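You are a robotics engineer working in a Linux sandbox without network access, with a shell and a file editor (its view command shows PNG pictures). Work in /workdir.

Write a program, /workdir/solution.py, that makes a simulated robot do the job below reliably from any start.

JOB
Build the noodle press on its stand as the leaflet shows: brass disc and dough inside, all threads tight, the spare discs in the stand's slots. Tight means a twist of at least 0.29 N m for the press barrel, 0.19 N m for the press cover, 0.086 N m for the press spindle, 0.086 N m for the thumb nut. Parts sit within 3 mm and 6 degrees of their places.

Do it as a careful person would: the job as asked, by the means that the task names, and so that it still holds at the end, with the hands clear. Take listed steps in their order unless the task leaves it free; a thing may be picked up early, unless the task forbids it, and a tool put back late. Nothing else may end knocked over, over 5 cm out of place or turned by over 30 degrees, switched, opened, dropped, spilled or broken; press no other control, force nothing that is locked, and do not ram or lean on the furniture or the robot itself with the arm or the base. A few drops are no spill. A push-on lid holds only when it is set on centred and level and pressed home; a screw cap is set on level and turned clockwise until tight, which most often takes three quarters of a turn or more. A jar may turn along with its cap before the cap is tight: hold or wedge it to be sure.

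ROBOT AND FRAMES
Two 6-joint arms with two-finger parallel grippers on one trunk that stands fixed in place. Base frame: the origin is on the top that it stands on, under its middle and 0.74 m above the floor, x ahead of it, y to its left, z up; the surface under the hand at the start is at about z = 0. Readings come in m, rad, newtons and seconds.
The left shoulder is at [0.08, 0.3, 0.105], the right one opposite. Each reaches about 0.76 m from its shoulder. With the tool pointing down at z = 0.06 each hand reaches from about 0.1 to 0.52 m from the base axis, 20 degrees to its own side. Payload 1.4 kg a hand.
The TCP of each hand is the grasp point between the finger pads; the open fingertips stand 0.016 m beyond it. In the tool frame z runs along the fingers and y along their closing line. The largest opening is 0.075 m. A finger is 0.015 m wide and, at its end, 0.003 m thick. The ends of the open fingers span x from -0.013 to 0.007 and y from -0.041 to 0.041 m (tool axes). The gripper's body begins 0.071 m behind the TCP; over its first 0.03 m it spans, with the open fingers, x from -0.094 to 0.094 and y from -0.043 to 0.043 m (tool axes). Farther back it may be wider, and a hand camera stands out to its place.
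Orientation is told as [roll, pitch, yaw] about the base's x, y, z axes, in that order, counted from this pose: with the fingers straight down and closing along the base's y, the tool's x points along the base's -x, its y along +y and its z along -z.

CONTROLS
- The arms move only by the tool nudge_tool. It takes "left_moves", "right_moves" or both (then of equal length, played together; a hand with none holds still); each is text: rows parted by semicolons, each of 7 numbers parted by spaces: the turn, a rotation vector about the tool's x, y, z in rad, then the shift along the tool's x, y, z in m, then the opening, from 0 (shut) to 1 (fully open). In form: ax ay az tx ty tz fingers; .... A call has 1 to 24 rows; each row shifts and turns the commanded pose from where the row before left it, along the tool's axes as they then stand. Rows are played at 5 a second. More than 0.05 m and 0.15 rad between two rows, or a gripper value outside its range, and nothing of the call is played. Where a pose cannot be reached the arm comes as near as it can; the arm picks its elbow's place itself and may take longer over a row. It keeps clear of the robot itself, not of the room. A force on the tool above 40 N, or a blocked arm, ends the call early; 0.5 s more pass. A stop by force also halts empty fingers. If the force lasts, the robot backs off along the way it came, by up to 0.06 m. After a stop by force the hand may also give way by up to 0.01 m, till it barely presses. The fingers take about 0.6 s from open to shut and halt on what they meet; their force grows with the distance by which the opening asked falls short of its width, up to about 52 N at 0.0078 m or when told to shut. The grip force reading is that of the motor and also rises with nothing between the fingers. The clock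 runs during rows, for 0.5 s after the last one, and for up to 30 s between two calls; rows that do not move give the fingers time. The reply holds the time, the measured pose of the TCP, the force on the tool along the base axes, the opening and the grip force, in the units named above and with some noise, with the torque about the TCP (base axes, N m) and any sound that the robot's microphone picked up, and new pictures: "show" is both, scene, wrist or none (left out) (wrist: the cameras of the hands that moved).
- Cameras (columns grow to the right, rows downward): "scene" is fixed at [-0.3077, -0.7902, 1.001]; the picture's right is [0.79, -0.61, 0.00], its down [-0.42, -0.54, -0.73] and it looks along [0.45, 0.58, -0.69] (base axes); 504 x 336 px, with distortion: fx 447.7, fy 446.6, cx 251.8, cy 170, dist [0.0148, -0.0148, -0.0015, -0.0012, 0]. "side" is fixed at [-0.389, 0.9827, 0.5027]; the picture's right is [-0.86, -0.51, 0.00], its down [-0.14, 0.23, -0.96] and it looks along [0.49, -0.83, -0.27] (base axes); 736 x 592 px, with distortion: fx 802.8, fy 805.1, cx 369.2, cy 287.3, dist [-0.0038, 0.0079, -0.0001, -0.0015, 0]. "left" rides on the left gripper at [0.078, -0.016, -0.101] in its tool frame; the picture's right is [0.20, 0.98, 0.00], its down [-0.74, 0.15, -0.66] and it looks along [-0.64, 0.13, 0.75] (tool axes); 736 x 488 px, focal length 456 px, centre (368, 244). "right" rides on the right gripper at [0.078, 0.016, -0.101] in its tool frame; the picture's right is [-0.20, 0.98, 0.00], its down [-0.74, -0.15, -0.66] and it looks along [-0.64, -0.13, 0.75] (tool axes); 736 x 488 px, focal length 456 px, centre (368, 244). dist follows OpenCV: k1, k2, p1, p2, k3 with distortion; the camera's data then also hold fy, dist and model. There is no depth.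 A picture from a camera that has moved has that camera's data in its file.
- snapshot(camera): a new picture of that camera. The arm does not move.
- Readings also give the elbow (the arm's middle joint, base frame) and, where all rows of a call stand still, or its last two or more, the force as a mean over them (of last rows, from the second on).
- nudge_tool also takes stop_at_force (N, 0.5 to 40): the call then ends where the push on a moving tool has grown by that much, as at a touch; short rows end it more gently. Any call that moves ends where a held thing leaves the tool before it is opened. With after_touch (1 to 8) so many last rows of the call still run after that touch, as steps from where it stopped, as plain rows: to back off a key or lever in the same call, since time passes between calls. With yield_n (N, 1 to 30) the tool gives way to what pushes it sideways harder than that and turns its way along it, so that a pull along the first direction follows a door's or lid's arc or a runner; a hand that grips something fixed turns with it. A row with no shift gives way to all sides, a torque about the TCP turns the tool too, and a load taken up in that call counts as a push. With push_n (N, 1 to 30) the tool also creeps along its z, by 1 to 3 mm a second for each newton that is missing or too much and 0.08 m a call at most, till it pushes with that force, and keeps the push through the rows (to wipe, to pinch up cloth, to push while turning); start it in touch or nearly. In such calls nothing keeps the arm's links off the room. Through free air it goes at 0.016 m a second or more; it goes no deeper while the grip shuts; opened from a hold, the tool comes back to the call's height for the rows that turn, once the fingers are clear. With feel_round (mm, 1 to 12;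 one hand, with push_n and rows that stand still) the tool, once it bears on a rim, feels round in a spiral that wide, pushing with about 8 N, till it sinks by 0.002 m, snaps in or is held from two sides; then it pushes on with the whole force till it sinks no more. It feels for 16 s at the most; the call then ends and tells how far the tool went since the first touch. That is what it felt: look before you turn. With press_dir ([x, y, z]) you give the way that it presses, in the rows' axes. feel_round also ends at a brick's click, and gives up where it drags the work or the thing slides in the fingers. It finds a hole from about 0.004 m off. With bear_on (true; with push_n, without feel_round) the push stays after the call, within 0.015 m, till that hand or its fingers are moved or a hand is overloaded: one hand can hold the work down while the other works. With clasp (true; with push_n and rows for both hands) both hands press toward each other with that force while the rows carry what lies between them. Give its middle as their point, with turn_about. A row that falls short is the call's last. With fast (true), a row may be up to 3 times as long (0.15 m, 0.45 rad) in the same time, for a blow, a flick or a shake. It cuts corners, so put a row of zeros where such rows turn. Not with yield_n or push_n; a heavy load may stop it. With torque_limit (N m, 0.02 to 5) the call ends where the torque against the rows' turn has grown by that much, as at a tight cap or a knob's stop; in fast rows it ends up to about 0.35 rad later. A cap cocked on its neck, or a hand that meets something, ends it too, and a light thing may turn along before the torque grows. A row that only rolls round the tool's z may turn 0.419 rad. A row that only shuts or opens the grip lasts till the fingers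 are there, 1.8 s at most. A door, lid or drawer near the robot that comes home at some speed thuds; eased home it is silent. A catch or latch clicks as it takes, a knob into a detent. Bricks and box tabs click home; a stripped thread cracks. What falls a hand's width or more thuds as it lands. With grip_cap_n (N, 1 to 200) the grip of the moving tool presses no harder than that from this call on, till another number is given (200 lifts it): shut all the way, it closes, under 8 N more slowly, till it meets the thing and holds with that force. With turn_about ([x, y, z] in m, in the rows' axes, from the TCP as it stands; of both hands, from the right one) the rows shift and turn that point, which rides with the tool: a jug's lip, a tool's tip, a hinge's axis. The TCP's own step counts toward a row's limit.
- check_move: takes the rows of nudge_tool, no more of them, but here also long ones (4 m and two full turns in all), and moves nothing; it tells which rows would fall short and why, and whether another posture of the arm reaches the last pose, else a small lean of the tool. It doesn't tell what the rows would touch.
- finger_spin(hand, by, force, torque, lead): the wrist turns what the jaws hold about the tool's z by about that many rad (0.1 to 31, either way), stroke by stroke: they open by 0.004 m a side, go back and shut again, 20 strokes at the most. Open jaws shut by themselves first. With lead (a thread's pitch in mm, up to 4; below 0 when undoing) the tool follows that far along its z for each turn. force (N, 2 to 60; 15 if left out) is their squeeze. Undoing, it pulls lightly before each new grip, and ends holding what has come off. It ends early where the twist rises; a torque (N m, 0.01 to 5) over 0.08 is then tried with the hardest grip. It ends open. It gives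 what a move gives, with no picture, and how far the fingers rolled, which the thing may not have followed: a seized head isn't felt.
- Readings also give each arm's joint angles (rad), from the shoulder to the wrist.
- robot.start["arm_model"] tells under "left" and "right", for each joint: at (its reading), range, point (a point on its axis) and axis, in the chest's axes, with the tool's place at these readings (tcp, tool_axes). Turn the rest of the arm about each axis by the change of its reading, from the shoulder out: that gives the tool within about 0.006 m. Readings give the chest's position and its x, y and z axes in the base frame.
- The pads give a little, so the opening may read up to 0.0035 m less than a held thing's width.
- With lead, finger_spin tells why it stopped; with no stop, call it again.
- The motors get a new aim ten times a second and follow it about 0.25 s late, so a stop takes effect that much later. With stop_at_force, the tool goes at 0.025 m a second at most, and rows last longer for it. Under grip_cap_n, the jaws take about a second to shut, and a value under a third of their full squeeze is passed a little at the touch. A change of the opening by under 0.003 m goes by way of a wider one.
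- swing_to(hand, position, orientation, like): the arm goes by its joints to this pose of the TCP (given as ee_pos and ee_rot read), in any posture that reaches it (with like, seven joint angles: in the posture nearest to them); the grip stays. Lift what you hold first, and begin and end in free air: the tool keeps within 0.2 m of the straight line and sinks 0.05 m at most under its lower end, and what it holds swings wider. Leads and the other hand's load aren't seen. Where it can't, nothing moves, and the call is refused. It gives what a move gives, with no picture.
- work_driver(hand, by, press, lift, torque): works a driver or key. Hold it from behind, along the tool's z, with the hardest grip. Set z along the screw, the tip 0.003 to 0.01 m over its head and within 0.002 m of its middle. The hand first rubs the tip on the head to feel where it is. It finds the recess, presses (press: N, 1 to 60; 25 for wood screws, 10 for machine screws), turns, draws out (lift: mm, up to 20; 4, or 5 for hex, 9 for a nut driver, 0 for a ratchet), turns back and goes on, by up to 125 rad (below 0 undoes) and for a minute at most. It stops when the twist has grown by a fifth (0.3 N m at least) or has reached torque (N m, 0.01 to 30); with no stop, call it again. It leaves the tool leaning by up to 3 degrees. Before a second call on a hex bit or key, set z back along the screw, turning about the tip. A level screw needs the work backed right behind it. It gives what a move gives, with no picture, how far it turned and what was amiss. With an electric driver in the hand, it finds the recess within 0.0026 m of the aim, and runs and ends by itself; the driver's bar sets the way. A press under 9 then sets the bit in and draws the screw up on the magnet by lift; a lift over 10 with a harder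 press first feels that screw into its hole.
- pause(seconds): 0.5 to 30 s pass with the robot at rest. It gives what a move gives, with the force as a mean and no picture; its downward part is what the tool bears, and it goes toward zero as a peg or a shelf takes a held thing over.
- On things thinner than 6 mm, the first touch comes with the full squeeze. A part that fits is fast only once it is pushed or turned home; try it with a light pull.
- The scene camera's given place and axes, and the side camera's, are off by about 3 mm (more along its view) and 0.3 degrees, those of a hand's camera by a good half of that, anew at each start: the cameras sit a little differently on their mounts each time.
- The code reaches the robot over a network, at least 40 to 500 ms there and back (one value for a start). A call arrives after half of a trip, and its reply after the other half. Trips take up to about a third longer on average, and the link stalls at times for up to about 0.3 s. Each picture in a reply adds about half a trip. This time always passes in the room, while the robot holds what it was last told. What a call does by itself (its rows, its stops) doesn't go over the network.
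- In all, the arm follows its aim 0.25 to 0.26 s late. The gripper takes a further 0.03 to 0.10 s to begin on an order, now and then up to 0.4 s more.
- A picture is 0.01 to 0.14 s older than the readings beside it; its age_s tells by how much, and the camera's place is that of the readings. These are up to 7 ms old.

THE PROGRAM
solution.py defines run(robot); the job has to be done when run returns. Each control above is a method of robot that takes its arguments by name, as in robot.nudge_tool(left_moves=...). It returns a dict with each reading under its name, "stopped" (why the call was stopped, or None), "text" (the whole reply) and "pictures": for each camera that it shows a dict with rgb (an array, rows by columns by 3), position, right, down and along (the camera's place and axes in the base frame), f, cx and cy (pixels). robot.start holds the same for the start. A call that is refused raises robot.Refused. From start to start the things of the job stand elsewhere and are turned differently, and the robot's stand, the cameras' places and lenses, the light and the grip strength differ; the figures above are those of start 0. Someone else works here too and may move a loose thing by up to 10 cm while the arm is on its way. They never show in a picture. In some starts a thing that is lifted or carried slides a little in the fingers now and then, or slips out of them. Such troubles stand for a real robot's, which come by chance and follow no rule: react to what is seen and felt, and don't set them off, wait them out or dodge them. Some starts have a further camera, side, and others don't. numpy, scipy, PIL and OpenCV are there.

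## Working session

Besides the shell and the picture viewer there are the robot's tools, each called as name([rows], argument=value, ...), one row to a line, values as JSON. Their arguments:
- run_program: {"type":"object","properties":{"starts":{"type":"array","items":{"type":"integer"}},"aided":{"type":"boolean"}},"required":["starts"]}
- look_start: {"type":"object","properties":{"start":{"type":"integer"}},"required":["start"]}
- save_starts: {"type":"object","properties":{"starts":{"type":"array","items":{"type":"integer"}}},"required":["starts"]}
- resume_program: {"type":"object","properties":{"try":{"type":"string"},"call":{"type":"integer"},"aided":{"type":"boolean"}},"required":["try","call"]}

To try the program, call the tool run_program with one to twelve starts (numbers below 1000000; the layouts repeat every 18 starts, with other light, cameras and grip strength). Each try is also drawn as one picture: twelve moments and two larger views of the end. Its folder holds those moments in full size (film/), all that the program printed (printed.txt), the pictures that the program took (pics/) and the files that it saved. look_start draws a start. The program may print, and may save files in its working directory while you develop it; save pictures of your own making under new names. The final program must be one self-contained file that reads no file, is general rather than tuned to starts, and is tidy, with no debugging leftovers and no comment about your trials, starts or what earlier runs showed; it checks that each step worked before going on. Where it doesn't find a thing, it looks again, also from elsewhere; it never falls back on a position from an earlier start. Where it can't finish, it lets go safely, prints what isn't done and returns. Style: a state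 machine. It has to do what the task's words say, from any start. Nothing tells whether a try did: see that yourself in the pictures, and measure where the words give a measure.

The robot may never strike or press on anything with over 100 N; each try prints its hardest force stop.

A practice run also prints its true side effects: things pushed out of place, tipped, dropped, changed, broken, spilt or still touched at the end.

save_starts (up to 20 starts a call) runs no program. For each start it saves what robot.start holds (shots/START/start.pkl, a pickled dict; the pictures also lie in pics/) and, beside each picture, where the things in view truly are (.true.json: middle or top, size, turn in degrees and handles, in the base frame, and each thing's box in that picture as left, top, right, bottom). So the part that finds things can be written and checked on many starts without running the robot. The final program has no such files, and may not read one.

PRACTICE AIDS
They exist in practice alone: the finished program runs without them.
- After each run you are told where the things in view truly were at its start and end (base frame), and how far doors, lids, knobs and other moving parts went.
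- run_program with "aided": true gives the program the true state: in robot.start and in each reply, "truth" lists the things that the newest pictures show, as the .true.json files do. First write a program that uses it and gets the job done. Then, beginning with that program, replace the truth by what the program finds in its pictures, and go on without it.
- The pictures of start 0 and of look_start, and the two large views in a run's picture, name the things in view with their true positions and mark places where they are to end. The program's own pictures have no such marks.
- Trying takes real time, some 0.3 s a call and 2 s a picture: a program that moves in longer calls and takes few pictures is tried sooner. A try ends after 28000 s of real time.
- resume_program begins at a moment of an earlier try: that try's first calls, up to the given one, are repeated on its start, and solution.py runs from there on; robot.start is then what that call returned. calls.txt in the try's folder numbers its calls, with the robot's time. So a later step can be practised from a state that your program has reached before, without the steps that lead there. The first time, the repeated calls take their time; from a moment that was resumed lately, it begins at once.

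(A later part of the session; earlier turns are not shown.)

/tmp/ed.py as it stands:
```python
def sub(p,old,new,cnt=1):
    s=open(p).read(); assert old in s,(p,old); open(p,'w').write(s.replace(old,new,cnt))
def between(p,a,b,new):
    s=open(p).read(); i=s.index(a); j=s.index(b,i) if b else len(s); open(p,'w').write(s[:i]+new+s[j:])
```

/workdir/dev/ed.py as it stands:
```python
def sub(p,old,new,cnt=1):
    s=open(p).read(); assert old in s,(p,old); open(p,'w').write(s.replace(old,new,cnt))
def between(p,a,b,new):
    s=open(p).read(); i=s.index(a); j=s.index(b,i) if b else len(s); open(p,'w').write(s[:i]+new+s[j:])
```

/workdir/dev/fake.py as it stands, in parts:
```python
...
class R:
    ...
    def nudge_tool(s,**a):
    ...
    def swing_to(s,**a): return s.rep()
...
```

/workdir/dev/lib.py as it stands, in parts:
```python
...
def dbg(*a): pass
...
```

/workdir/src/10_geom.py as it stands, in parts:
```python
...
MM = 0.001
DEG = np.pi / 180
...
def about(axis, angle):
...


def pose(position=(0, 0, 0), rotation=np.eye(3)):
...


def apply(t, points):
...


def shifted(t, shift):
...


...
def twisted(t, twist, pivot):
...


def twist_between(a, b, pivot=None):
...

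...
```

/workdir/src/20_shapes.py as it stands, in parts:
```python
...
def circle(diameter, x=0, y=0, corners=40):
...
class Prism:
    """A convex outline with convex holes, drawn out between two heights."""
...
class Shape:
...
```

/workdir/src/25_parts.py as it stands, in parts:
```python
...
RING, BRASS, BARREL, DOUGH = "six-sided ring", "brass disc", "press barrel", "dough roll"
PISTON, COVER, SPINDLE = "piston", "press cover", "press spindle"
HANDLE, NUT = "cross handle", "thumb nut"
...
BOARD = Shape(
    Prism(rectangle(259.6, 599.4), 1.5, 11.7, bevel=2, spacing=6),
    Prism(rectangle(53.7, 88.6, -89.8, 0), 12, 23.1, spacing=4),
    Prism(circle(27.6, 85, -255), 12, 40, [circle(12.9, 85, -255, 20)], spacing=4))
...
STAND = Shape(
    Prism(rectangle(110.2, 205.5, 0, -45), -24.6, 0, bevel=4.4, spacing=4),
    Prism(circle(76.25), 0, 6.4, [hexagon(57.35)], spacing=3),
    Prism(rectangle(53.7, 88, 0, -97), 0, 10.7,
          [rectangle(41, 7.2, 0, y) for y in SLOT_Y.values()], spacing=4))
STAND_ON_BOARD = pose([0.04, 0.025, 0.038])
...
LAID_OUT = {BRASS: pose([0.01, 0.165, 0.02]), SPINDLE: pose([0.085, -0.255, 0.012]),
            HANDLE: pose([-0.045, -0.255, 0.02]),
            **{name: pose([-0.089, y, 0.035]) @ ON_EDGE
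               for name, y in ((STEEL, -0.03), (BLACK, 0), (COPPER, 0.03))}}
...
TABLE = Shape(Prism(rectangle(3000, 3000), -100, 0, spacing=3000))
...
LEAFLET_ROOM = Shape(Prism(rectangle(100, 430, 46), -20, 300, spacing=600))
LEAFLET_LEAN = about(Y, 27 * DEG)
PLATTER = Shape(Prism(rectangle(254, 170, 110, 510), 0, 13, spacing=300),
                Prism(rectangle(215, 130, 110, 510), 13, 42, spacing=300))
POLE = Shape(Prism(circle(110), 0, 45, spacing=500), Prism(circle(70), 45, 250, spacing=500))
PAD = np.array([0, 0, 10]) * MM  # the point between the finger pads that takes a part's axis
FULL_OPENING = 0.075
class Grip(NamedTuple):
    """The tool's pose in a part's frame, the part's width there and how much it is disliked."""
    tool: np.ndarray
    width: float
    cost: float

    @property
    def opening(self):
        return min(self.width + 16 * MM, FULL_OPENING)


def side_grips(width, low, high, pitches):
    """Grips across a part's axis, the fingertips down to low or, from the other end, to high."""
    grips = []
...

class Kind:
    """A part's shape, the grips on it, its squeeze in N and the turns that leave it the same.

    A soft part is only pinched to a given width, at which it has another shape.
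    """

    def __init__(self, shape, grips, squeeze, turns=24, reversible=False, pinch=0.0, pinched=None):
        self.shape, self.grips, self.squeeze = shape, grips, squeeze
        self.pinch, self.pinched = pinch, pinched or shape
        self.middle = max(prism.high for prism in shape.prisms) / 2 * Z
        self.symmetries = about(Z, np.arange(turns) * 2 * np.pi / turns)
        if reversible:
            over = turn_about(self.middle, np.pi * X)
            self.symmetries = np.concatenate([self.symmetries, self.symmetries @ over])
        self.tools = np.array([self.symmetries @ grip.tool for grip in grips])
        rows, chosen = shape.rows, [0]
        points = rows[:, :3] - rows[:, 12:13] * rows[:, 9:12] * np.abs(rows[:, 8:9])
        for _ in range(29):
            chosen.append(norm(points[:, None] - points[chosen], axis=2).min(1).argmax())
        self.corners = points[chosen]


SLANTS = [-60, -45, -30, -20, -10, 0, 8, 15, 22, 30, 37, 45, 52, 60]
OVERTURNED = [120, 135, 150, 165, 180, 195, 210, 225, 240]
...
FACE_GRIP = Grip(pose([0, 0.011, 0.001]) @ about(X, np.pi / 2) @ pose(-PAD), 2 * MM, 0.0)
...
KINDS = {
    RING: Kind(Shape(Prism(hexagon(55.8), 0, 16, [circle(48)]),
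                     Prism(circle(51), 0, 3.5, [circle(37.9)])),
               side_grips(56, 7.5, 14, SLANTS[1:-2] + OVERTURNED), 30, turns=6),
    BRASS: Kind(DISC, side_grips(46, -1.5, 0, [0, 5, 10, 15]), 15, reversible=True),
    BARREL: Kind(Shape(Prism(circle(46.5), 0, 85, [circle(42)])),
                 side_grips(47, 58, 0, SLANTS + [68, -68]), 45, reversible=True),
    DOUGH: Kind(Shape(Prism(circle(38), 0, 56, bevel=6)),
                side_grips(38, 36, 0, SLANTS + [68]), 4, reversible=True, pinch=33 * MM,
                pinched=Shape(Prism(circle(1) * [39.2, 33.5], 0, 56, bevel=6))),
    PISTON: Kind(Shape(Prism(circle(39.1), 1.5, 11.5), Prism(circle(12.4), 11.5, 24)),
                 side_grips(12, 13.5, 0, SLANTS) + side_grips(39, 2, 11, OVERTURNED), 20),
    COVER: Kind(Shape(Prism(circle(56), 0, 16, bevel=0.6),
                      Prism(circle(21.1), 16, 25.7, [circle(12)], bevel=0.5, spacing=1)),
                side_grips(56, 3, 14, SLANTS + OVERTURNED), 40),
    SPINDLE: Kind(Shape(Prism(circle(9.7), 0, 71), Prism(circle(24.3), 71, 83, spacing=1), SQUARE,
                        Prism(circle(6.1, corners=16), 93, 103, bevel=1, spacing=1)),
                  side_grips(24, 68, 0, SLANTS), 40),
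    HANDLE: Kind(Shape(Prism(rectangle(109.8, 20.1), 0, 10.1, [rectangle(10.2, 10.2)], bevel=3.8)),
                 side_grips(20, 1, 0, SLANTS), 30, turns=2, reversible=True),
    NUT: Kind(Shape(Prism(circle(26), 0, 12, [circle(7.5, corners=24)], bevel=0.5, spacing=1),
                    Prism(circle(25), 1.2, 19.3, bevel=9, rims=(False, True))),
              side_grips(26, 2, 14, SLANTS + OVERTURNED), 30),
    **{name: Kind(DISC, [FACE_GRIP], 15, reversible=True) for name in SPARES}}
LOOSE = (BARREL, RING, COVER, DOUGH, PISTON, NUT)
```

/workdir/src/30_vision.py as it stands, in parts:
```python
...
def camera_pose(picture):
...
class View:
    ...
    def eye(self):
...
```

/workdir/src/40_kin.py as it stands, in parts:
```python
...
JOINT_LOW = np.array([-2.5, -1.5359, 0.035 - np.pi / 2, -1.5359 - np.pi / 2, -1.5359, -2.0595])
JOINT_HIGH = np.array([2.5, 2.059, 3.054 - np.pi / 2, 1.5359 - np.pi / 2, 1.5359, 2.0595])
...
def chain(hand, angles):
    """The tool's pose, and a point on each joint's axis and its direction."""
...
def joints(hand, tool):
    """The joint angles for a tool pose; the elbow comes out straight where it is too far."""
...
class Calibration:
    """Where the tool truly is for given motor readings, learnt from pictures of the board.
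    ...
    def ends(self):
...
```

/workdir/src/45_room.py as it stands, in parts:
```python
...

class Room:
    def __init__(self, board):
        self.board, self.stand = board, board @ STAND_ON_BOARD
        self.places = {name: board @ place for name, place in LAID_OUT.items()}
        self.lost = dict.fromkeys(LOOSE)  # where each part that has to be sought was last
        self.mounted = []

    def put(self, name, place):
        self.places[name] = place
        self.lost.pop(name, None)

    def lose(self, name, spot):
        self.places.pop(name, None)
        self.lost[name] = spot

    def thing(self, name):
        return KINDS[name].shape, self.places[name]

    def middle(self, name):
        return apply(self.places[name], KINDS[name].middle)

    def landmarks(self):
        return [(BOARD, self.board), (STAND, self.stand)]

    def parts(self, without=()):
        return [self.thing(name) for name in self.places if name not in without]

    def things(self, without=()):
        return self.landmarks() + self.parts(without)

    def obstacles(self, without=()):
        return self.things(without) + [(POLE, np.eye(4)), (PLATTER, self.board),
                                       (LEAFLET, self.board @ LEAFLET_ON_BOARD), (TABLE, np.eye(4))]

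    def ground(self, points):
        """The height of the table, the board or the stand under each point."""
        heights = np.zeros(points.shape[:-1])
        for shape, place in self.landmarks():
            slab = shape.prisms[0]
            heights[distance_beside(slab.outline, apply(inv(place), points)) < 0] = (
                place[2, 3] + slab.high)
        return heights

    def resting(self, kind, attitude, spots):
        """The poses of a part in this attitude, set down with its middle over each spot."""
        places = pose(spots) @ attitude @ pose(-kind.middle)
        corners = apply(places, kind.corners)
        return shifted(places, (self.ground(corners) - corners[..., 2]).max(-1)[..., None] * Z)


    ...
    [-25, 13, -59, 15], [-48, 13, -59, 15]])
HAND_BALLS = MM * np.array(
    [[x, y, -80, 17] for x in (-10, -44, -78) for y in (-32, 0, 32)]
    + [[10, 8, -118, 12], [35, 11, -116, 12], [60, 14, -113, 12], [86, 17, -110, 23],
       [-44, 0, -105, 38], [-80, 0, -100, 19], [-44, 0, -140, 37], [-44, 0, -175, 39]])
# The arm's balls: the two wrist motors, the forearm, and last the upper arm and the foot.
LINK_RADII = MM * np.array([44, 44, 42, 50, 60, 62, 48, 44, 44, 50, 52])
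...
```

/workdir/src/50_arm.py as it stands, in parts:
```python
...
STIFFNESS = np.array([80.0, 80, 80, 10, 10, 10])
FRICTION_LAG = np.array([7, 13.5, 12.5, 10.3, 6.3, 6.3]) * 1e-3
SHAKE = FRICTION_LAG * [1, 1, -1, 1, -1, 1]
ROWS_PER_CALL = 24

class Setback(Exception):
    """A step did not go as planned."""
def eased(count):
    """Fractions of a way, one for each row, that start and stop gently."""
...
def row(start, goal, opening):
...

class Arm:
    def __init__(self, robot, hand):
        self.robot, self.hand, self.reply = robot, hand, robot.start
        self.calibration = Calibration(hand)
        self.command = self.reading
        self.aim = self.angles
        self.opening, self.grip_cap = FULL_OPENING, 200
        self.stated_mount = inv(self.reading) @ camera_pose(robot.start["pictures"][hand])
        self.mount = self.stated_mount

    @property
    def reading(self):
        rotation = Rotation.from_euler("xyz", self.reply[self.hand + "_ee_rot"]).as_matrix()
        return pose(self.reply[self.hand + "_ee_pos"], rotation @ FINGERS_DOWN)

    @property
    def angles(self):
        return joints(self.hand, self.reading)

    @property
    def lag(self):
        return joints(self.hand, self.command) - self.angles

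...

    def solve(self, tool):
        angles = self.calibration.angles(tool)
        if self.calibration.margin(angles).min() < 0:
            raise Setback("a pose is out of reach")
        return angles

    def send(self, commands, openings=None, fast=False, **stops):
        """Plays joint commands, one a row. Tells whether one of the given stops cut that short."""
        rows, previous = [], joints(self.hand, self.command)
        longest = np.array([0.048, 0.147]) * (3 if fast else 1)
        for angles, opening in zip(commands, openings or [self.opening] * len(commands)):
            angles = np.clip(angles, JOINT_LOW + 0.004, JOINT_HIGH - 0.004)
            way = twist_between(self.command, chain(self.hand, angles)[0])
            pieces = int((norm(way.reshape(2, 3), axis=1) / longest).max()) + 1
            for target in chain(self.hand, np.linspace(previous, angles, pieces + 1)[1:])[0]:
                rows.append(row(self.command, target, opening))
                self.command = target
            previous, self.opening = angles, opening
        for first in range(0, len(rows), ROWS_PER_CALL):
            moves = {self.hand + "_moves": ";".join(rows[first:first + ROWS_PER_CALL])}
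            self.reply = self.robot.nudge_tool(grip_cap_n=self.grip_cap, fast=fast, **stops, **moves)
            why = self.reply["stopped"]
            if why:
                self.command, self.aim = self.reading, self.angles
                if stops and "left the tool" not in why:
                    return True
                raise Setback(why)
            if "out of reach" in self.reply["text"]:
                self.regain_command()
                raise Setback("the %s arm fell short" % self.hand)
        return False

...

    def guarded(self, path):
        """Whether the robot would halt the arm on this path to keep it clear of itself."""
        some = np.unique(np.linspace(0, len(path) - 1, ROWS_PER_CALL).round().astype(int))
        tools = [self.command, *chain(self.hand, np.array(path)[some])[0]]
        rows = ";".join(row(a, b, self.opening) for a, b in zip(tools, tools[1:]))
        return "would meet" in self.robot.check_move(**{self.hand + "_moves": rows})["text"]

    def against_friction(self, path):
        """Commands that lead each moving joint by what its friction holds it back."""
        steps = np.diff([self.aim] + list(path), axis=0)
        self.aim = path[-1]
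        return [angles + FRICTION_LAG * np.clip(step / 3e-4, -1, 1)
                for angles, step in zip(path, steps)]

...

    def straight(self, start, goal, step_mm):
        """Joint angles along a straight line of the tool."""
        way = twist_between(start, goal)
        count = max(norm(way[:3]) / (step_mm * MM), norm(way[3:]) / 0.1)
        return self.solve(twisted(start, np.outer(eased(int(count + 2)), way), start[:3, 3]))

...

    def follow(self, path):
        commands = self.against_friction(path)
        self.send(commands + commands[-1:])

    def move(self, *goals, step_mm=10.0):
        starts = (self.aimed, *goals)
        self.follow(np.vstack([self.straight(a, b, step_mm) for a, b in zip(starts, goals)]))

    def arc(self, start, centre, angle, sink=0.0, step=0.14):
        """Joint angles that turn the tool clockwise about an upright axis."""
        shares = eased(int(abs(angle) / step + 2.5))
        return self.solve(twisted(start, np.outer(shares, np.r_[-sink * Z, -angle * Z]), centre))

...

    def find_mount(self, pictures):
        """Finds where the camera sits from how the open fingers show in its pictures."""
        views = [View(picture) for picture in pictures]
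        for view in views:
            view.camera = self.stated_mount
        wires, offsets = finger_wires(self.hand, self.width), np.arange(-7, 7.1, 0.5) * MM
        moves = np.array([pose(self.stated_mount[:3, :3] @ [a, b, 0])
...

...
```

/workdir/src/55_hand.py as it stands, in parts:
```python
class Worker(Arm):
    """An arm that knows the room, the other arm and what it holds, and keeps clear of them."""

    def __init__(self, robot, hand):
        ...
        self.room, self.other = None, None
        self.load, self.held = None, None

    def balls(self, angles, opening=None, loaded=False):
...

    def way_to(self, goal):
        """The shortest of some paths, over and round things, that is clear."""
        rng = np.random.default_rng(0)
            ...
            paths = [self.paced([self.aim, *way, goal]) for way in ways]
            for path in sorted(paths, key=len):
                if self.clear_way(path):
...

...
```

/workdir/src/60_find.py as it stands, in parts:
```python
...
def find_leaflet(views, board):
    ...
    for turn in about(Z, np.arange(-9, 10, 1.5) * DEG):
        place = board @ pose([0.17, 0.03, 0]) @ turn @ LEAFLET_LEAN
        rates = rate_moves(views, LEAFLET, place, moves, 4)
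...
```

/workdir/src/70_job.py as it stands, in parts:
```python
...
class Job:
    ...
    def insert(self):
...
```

```bash
cd /workdir && cat > /tmp/e1.py <<'EOF'
import sys; sys.path.insert(0,'dev')
from ed import *
p='src/25_parts.py'
sub(p,'LEAFLET_LEAN = about(Y, 27 * DEG)','LEAFLET_LEAN = pose(5 * MM * Z) @ about(Y, 30 * DEG)')
between(p,'class Kind:','        self.middle =','''class Kind:
    """A part's shape, the grips on it, its squeeze and weight in N, and the turns that leave it the
    same. A soft part has another shape while it is pinched."""

    def __init__(self, shape, grips, squeeze, weight, turns=24, reversible=False, pinched=None):
        self.shape, self.grips, self.squeeze, self.weight = shape, grips, squeeze, weight
        self.pinched = pinched or shape
''')
sub(p,'OVERTURNED), 30, turns=6)','OVERTURNED), 30, 1.0, turns=6)')
sub(p,'[0, 5, 10, 15]), 15, reversible','[0, 5, 10, 15]), 15, 0.3, reversible')
sub(p,'[68, -68]), 45, reversible','[68, -68]), 45, 2.2, reversible')
sub(p,'''[68]), 4, reversible=True, pinch=33 * MM,
                pinched=Shape(Prism(circle(1) * [39.2, 33.5]''','''[68]), 3.5, 0.8, reversible=True,
                pinched=Shape(Prism(circle(1) * [39.5, 33]''')
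sub(p,'OVERTURNED), 20),','OVERTURNED), 20, 0.3),')
sub(p,'SLANTS + OVERTURNED), 40),','SLANTS + OVERTURNED), 40, 1.7),')
sub(p,'68, 0, SLANTS), 40),','68, 0, SLANTS), 40, 0.9),')
sub(p,'SLANTS), 30, turns=2','SLANTS), 30, 0.3, turns=2')
sub(p,'14, SLANTS + OVERTURNED), 30),','14, SLANTS + OVERTURNED), 30, 0.5),')
sub(p,'[FACE_GRIP], 15, reversible','[FACE_GRIP], 15, 0.3, reversible')
sub(p,'''        return min(self.width + 16 * MM, FULL_OPENING)
''','''        return min(self.width + 16 * MM, FULL_OPENING)

    def fits(self, width):
        return min(0.7 * self.width, self.width - 4.5 * MM) < width < self.width + 4.5 * MM
''')
sub(p,'LOOSE = (BARREL, RING, COVER, DOUGH, PISTON, NUT)\n','LOOSE = (BARREL, RING, COVER, DOUGH, PISTON, NUT)\nINNER = (BRASS, DOUGH, PISTON)\n')
sub('src/60_find.py','pose([0.17, 0.03, 0])','pose([0.157, 0, 0])')

p='src/45_room.py'
between(p,'class Room:','    def ground(','''class Room:
    def __init__(self, board):
        self.board, self.stand = board, board @ STAND_ON_BOARD
        self.leaflets = [board @ pose([0.145, y, 0]) @ LEAFLET_LEAN for y in (-0.09, 0.09)]
        self.places = {name: board @ place for name, place in LAID_OUT.items()}
        self.lost = dict.fromkeys(LOOSE)  # where each part that has to be sought was last
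        self.mounted = []

    def put(self, name, place):
        self.places[name] = place
        self.lost.pop(name, None)

    def lose(self, name, spot):
        self.places.pop(name, None)
        self.lost[name] = spot * [1, 1, 0]

    def move_stand(self, move):
        self.stand = move @ self.stand
        self.places.update({name: move @ self.places[name] for name in self.mounted})

    def thing(self, name):
        return KINDS[name].shape, self.places[name]

    def middle(self, name):
        return apply(self.places[name], KINDS[name].middle)

    def slabs(self):
        return [(BOARD, self.board), (STAND, self.stand)]

    def press(self):
        """The stand and what shows of the press so far."""
        outer = [name for name in self.mounted if name not in INNER + SPARES]
        return [(STAND, self.stand)] + [self.thing(name) for name in outer]

    def things(self, without=()):
        return self.slabs() + [self.thing(name) for name in self.places if name not in without]

    def obstacles(self, without=()):
        return (self.things(without) + [(LEAFLET_ROOM, place) for place in self.leaflets]
                + [(POLE, np.eye(4)), (PLATTER, self.board), (TABLE, np.eye(4))])

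''')
sub(p,'in self.landmarks():','in self.slabs():')
between(p,'HAND_BALLS =','# The arm\'s balls','''HAND_BALLS = MM * np.array(
    [[x, y, -80, 20] for x in (-10, -44, -78) for y in (-32, 0, 32)]
    + [[10, 8, -118, 15], [35, 11, -116, 15], [60, 14, -113, 15], [86, 17, -110, 27],
       [-44, 0, -105, 41], [-80, 0, -100, 22], [-44, 0, -140, 40], [-44, 0, -175, 41]])
''')

p='src/50_arm.py'
between(p,'FRICTION_LAG =','ROWS_PER_CALL =','FRICTION_LAG = np.array([5, 9.5, 9, 7.5, 5.5, 5.5]) * 1e-3\n')
between(p,'class Arm:','    @property\n    def reading','''class Arm:
    """command is the pose that the robot was last given, aim the joint angles that are meant, lead
    the way that each joint last went, and trim what makes up for a miss. held is the pose of the
    load in the tool frame."""

    def __init__(self, robot, hand):
        self.robot, self.hand, self.reply = robot, hand, robot.start
        self.calibration = Calibration(hand)
        self.command, self.aim, self.lead, self.trim = self.reading, self.angles, 0.0, 0.0
        self.opening, self.grip_cap = FULL_OPENING, 200
        self.load, self.held = None, None
        self.stated_mount = inv(self.reading) @ camera_pose(robot.start["pictures"][hand])
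        self.mount = self.stated_mount

''')
between(p,'    @property\n    def lag','    @property\n    def tool','''    @property
    def lean(self):
        return np.clip((joints(self.hand, self.command) - self.angles) / 0.004, -1, 1)

''')
sub(p,'''    def solve(self''','''    @property
    def emptied(self):
        return "left the tool" in (self.reply.get("stopped") or "")

    def solve(self''')
between(p,'    def send(','    def guarded(','''    def send(self, commands, fast=False, **stops):
        """Plays joint commands, one a row. Tells whether one of the given stops cut that short."""
        rows, previous = [], joints(self.hand, self.command)
        longest = np.array([0.048, 0.147]) * (3 if fast else 1)
        for angles in np.clip(commands, JOINT_LOW + 0.004, JOINT_HIGH - 0.004):
            way = twist_between(self.command, chain(self.hand, angles)[0])
            pieces = int((norm(way.reshape(2, 3), axis=1) / longest).max()) + 1
            for target in chain(self.hand, np.linspace(previous, angles, pieces + 1)[1:])[0]:
                rows.append(row(self.command, target, self.opening))
                self.command = target
            previous = angles
        for first in range(0, len(rows), ROWS_PER_CALL):
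            moves = {self.hand + "_moves": ";".join(rows[first:first + ROWS_PER_CALL]), **stops}
            self.reply = self.robot.nudge_tool(grip_cap_n=self.grip_cap, fast=fast, **moves)
            if self.reply["stopped"]:
                self.halted()
                if stops and not self.emptied:
                    return True
                raise Setback(self.reply["stopped"])
            if "out of reach" in self.reply["text"]:
                self.regain_command()
                raise Setback("the %s arm fell short" % self.hand)
        return False

    def halted(self):
        self.command, self.aim, self.lead, self.trim = self.reading, self.angles, 0.0, 0.0

    def regain_command(self):
        """Sets the commanded pose to the present one, where it is only roughly known."""
        self.halted()
        with suppress(self.robot.Refused):
            self.reply = self.robot.swing_to(hand=self.hand,
                                             position=self.reply[self.hand + "_ee_pos"],
                                             orientation=self.reply[self.hand + "_ee_rot"])

''')
between(p,'    def against_friction(','    def straight(','''    def commands(self, path, trim=0.0, press=0.0):
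        """Commands that lead each joint along a path by what friction and the load hold it back,
        and that press down with so many newtons."""
        commands, lift = [], (KINDS[self.load].weight if self.load else 0) - press
        for angles in path:
            self.lead = np.clip(self.lead + (angles + trim - self.aim - self.trim) / 1.5e-3, -1, 1)
            self.aim, self.trim = angles, trim
            tool, points, axes = chain(self.hand, angles)
            sag = lift * np.cross(axes, apply(tool, PAD) - points)[:, 2] / STIFFNESS
            commands.append(angles + trim + FRICTION_LAG * self.lead + sag)
        return commands

''')
between(p,'    def follow(','    def move(','''    def follow(self, path):
        self.send(self.commands([*path, path[-1]]))

''')
between(p,'    def arc(','    def find_mount(','''    def creep(self, goal, point=PAD):
        """Goes through free air by short steps, each of which makes up for the last one's miss,
        until a point of the tool is where it should be."""
        start = self.aimed
        way = twist_between(start, goal)
        count = int(norm(way[:3]) / (3.5 * MM)) + 1
        for done in range(1, count + 4):
            angles = self.solve(twisted(start, way * min(done / count, 1), start[:3, 3]))
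            trim = self.trim + 0.7 * (self.aim - self.calibration.angles(self.tool))
            self.send(self.commands([angles], np.clip(trim, -0.015, 0.015)))
            miss = apply(self.tool, point) - apply(goal, point)
            dbg("  creep", done, count, miss / MM, self.trim * 1e3) if done >= count else 0
            if done >= count and norm(miss * [1, 1, 0.5]) < 0.7 * MM:
                break

    def lower(self, goal):
        """Sinks by short steps to just under a goal, or until something bears the tool. Tells how
        high over the goal it ends."""
        height = (self.aimed - goal)[2, 3]
        while -2 * MM < (self.tool - goal)[2, 3] < height + 4 * MM:
            height -= 2.5 * MM
            self.send(self.commands([self.solve(shifted(goal, height * Z))], self.trim))
        dbg("  lowered", height / MM, twist_between(goal, self.tool, (goal @ self.held)[:3, 3]) / U)
        return (self.tool - goal)[2, 3]

    def wiggle(self, centre, radius, twist):
        """Spirals out from a pose and back, twisting to and fro."""
        phases = np.linspace(0, np.pi, 23)
        twists = np.zeros((len(phases), 6))
        twists[:, 0], twists[:, 1] = radius * np.sin(phases) * [np.cos(6 * phases), np.sin(6 * phases)]
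        twists[:, 5] = twist * np.sin(4 * phases)
        self.send(self.commands(self.solve(twisted(centre, twists, apply(centre, PAD))), self.trim))

    def work_down(self, goal, tolerance, twist=0.0):
        """Lowers the tool to a goal, wiggling where it catches. Tells whether it got there."""
        for radius in np.array([2.5, 4, 5.5]) * MM:
            height = self.lower(goal)
            if height < tolerance:
                return True
            self.wiggle(shifted(goal, (height - 2.5 * MM) * Z), radius, twist)
        return self.lower(goal) < tolerance

    def arc(self, centre, angle, sink=0.0, step=0.14):
        """Joint angles that turn the tool clockwise about an upright axis."""
        twists = np.outer(eased(int(abs(angle) / step + 2.5)), np.r_[-sink * Z, -angle * Z])
        return self.solve(twisted(self.aimed, twists, centre))

    def shut(self, squeeze, rows=1):
        self.opening, self.grip_cap = 0, squeeze
        self.send([joints(self.hand, self.command)] * rows)

    def release(self, opening):
        """Takes the strain off the arm, and opens the fingers."""
        self.aim, self.lead, self.trim, self.load = self.angles, 0.0, 0.0, None
        self.send([self.aim])
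        self.opening = min(opening, FULL_OPENING)
        self.send([self.aim] * 2)

''')

p='src/55_hand.py'
sub(p,'        self.load, self.held = None, None\n','')
sub(p,'An arm that knows the room, the other arm and what it holds, and keeps clear of them.','An arm that knows the room and the other arm, and keeps clear of them.')
sub(p,'    def way_to(self','''    def toll(self, path):
        """A path's length in rows, and more for skimming the ground, where things get moved."""
        centres, radii = self.balls(np.array([self.aim, *path]), loaded=True)
        lowest = (centres[..., 2] - radii)[:, :-len(LINK_RADII)].min(1)
        strides = norm(np.diff(centres[:, 0, :2], axis=0), axis=1)
        return len(path) + 100 * strides[lowest[1:] + lowest[:-1] < 0.21].sum()

    def way_to(self''')
sub(p,'sorted(paths, key=len)','sorted(paths, key=self.toll)')
sub(p,'The shortest of some paths','The best of some paths')
EOF
python3 /tmp/e1.py; grep -n "landmarks\|parts()" src/*.py dev/lib.py dev/t5.py dev/t2.py; cat dev/t5.py dev/lib.py
```

```text
src/65_eyes.py:25:        others, landmarks = room.parts() + self.loads(), Group(room.landmarks())
src/65_eyes.py:27:            fit = search([view], landmarks, np.eye(4), 0.6 * doubt, pivot, others, 6, 6000)
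src/65_eyes.py:29:            fit = Fit([view], landmarks, np.eye(4), 2 * doubt, (5, 3, 2), others, pivot)
from lib import *
import time,tools_truth
os.chdir('/workdir')
for d in sorted(glob.glob('shots/*'))+sorted(glob.glob('runs/018*')):
    s=int(d.split('start')[-1].split('/')[-1]); V=[]
    for c in('scene','side'):
        for f in glob.glob(f'{d}/pics/000_{c}.png'):
            p=json.load(open(f[:-4]+'.json')); p['rgb']=cv2.imread(f)[:,:,::-1]; V.append(View(p))
    b=np.array({t['name']:t for t in tools_truth.truth(s%18)}[BRASS]['centre'])*[1,1,0]-[.01,.165,0]; t=time.time()
    print(s,*['%s %.2f'%((twist_between(pose(b),p)/U)[[0,1,5]].round(1),r) for p,r in [find_board(V[:k+1]) for k in range(len(V))]],'%.1fs'%(time.time()-t))
import glob,os,pickle,sys
sys.path.insert(0,'/workdir')
for _f in sorted(glob.glob('/workdir/src/[0-9]*.py')):
    exec(compile(open(_f).read(),_f,'exec'))
from mont import mont
np.set_printoptions(precision=2,suppress=True,linewidth=170)
def draw(view,items,scale=1,others=(),im=None,crop=None):
    if im is None: im=cv2.resize(view.rgb[:,:,::-1].copy(),None,fx=scale,fy=scale,interpolation=cv2.INTER_CUBIC)
    cols=[(0,255,0),(255,0,255),(255,255,0),(0,0,255),(255,0,0)]
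    for k,(sh,pl) in enumerate(items):
        p,n=view.contour(sh,pl); p=p[view.sees(p,others)]
        for u in (view.project(p)+0.5)*scale-0.5: cv2.circle(im,(int(round(u[0])),int(round(u[1]))),0 if scale<1.5 else 1,cols[k%5],-1)
    if crop is not None:
        c=((view.project(np.array(crop[0]))+0.5)*scale).astype(int); w,h=int(crop[1]*scale),int(crop[2]*scale)
        im=cv2.getRectSubPix(im,(w|1,h|1),(float(c[0]),float(c[1])))
    return np.ascontiguousarray(im[::-1,::-1])
import b as _b
def load(run,tags=None):
    log,_=pickle.load(open(f'/workdir/runs/{run}/log.pkl','rb')); mount={};out=[]
    for l in log:
        h=l['hand']
        if h not in SIDE: continue
        v=View(l['pic']); g=l['read'][h+'_grip_width']
        if h not in mount:
            Ms=[inv(pose(k['read'][h+'_ee_pos'],_b.rpy2R(k['read'][h+'_ee_rot'])))@camera_pose(k['pic']) for k in log if k['hand']==h]
            M=np.median(Ms,0);M[:3,:3]=Rotation.from_matrix(M[:3,:3]).as_matrix(); c=v.camera;v.camera=M; W=finger_wires(h,g)
            mv=np.array([pose(M[:3,:3]@[a*MM,c_*MM,0]) for a in np.arange(-6,6.1,.5) for c_ in np.arange(-6,6.1,.5)])
            f=Fit([v],W,np.eye(4),spread(2,0.2),(6,4,2),pivot=M[:3,3],start=mv[rate_moves([v],W,np.eye(4),mv,3).argmax()]); mount[h]=(M,inv(f.place)@M); v.camera=c
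        if tags and l['tag'] not in tags: continue
        v.read=v.camera@inv(mount[h][0]); v.mount=mount[h][1]; v.camera=v.read@v.mount; v.hand=h; v.l=l; mask_fingers(v,v.read,g); out.append(v)
    return out
def dbg(*a): pass
def show(*a,**k): pass
U=np.array([MM]*3+[DEG]*3)
def state(path):
    st=pickle.load(open('/workdir/runs/'+path,'rb'))
    def mk(c,d): o=c.__new__(c); o.__dict__.update(d); return o
    job=mk(Job,st['job']); job.room=mk(Room,st['room']); job.arms=[]
    for a,c in st['arms']:
        a=mk(Worker,a); a.calibration=mk(Calibration,c); a.room=job.room; job.arms.append(a)
    job.arms[0].other,job.arms[1].other=job.arms[::-1]
    return job,st
def nominal(board=(0.34,0,0)):
    class R: start=pickle.load(open('/workdir/shots/0/start.pkl','rb'))
    room=Room(pose(board)); arms=[Worker(R,h,room) for h in SIDE]; arms[0].other,arms[1].other=arms[::-1]
    return room,arms
import json
def views(run):
    log,board,arms=pickle.load(open(f'/workdir/runs/{run}/log.pkl','rb')); out=[]
    fs=sorted(glob.glob(f'/workdir/runs/{run}/pics/*.png')); fs=[f[:-4] for f in fs if '/000_' not in f][2:]
    for l,f in zip(log,fs):
        p=json.load(open(f+'.json')); p['rgb']=cv2.imread(f+'.png')[:,:,::-1]
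        v=View(p); v.camera=l['camera']; mask_fingers(v,l['tool'],l['width']); v.l=l; v.tag=l['tag']; out.append(v)
    return out,board
```

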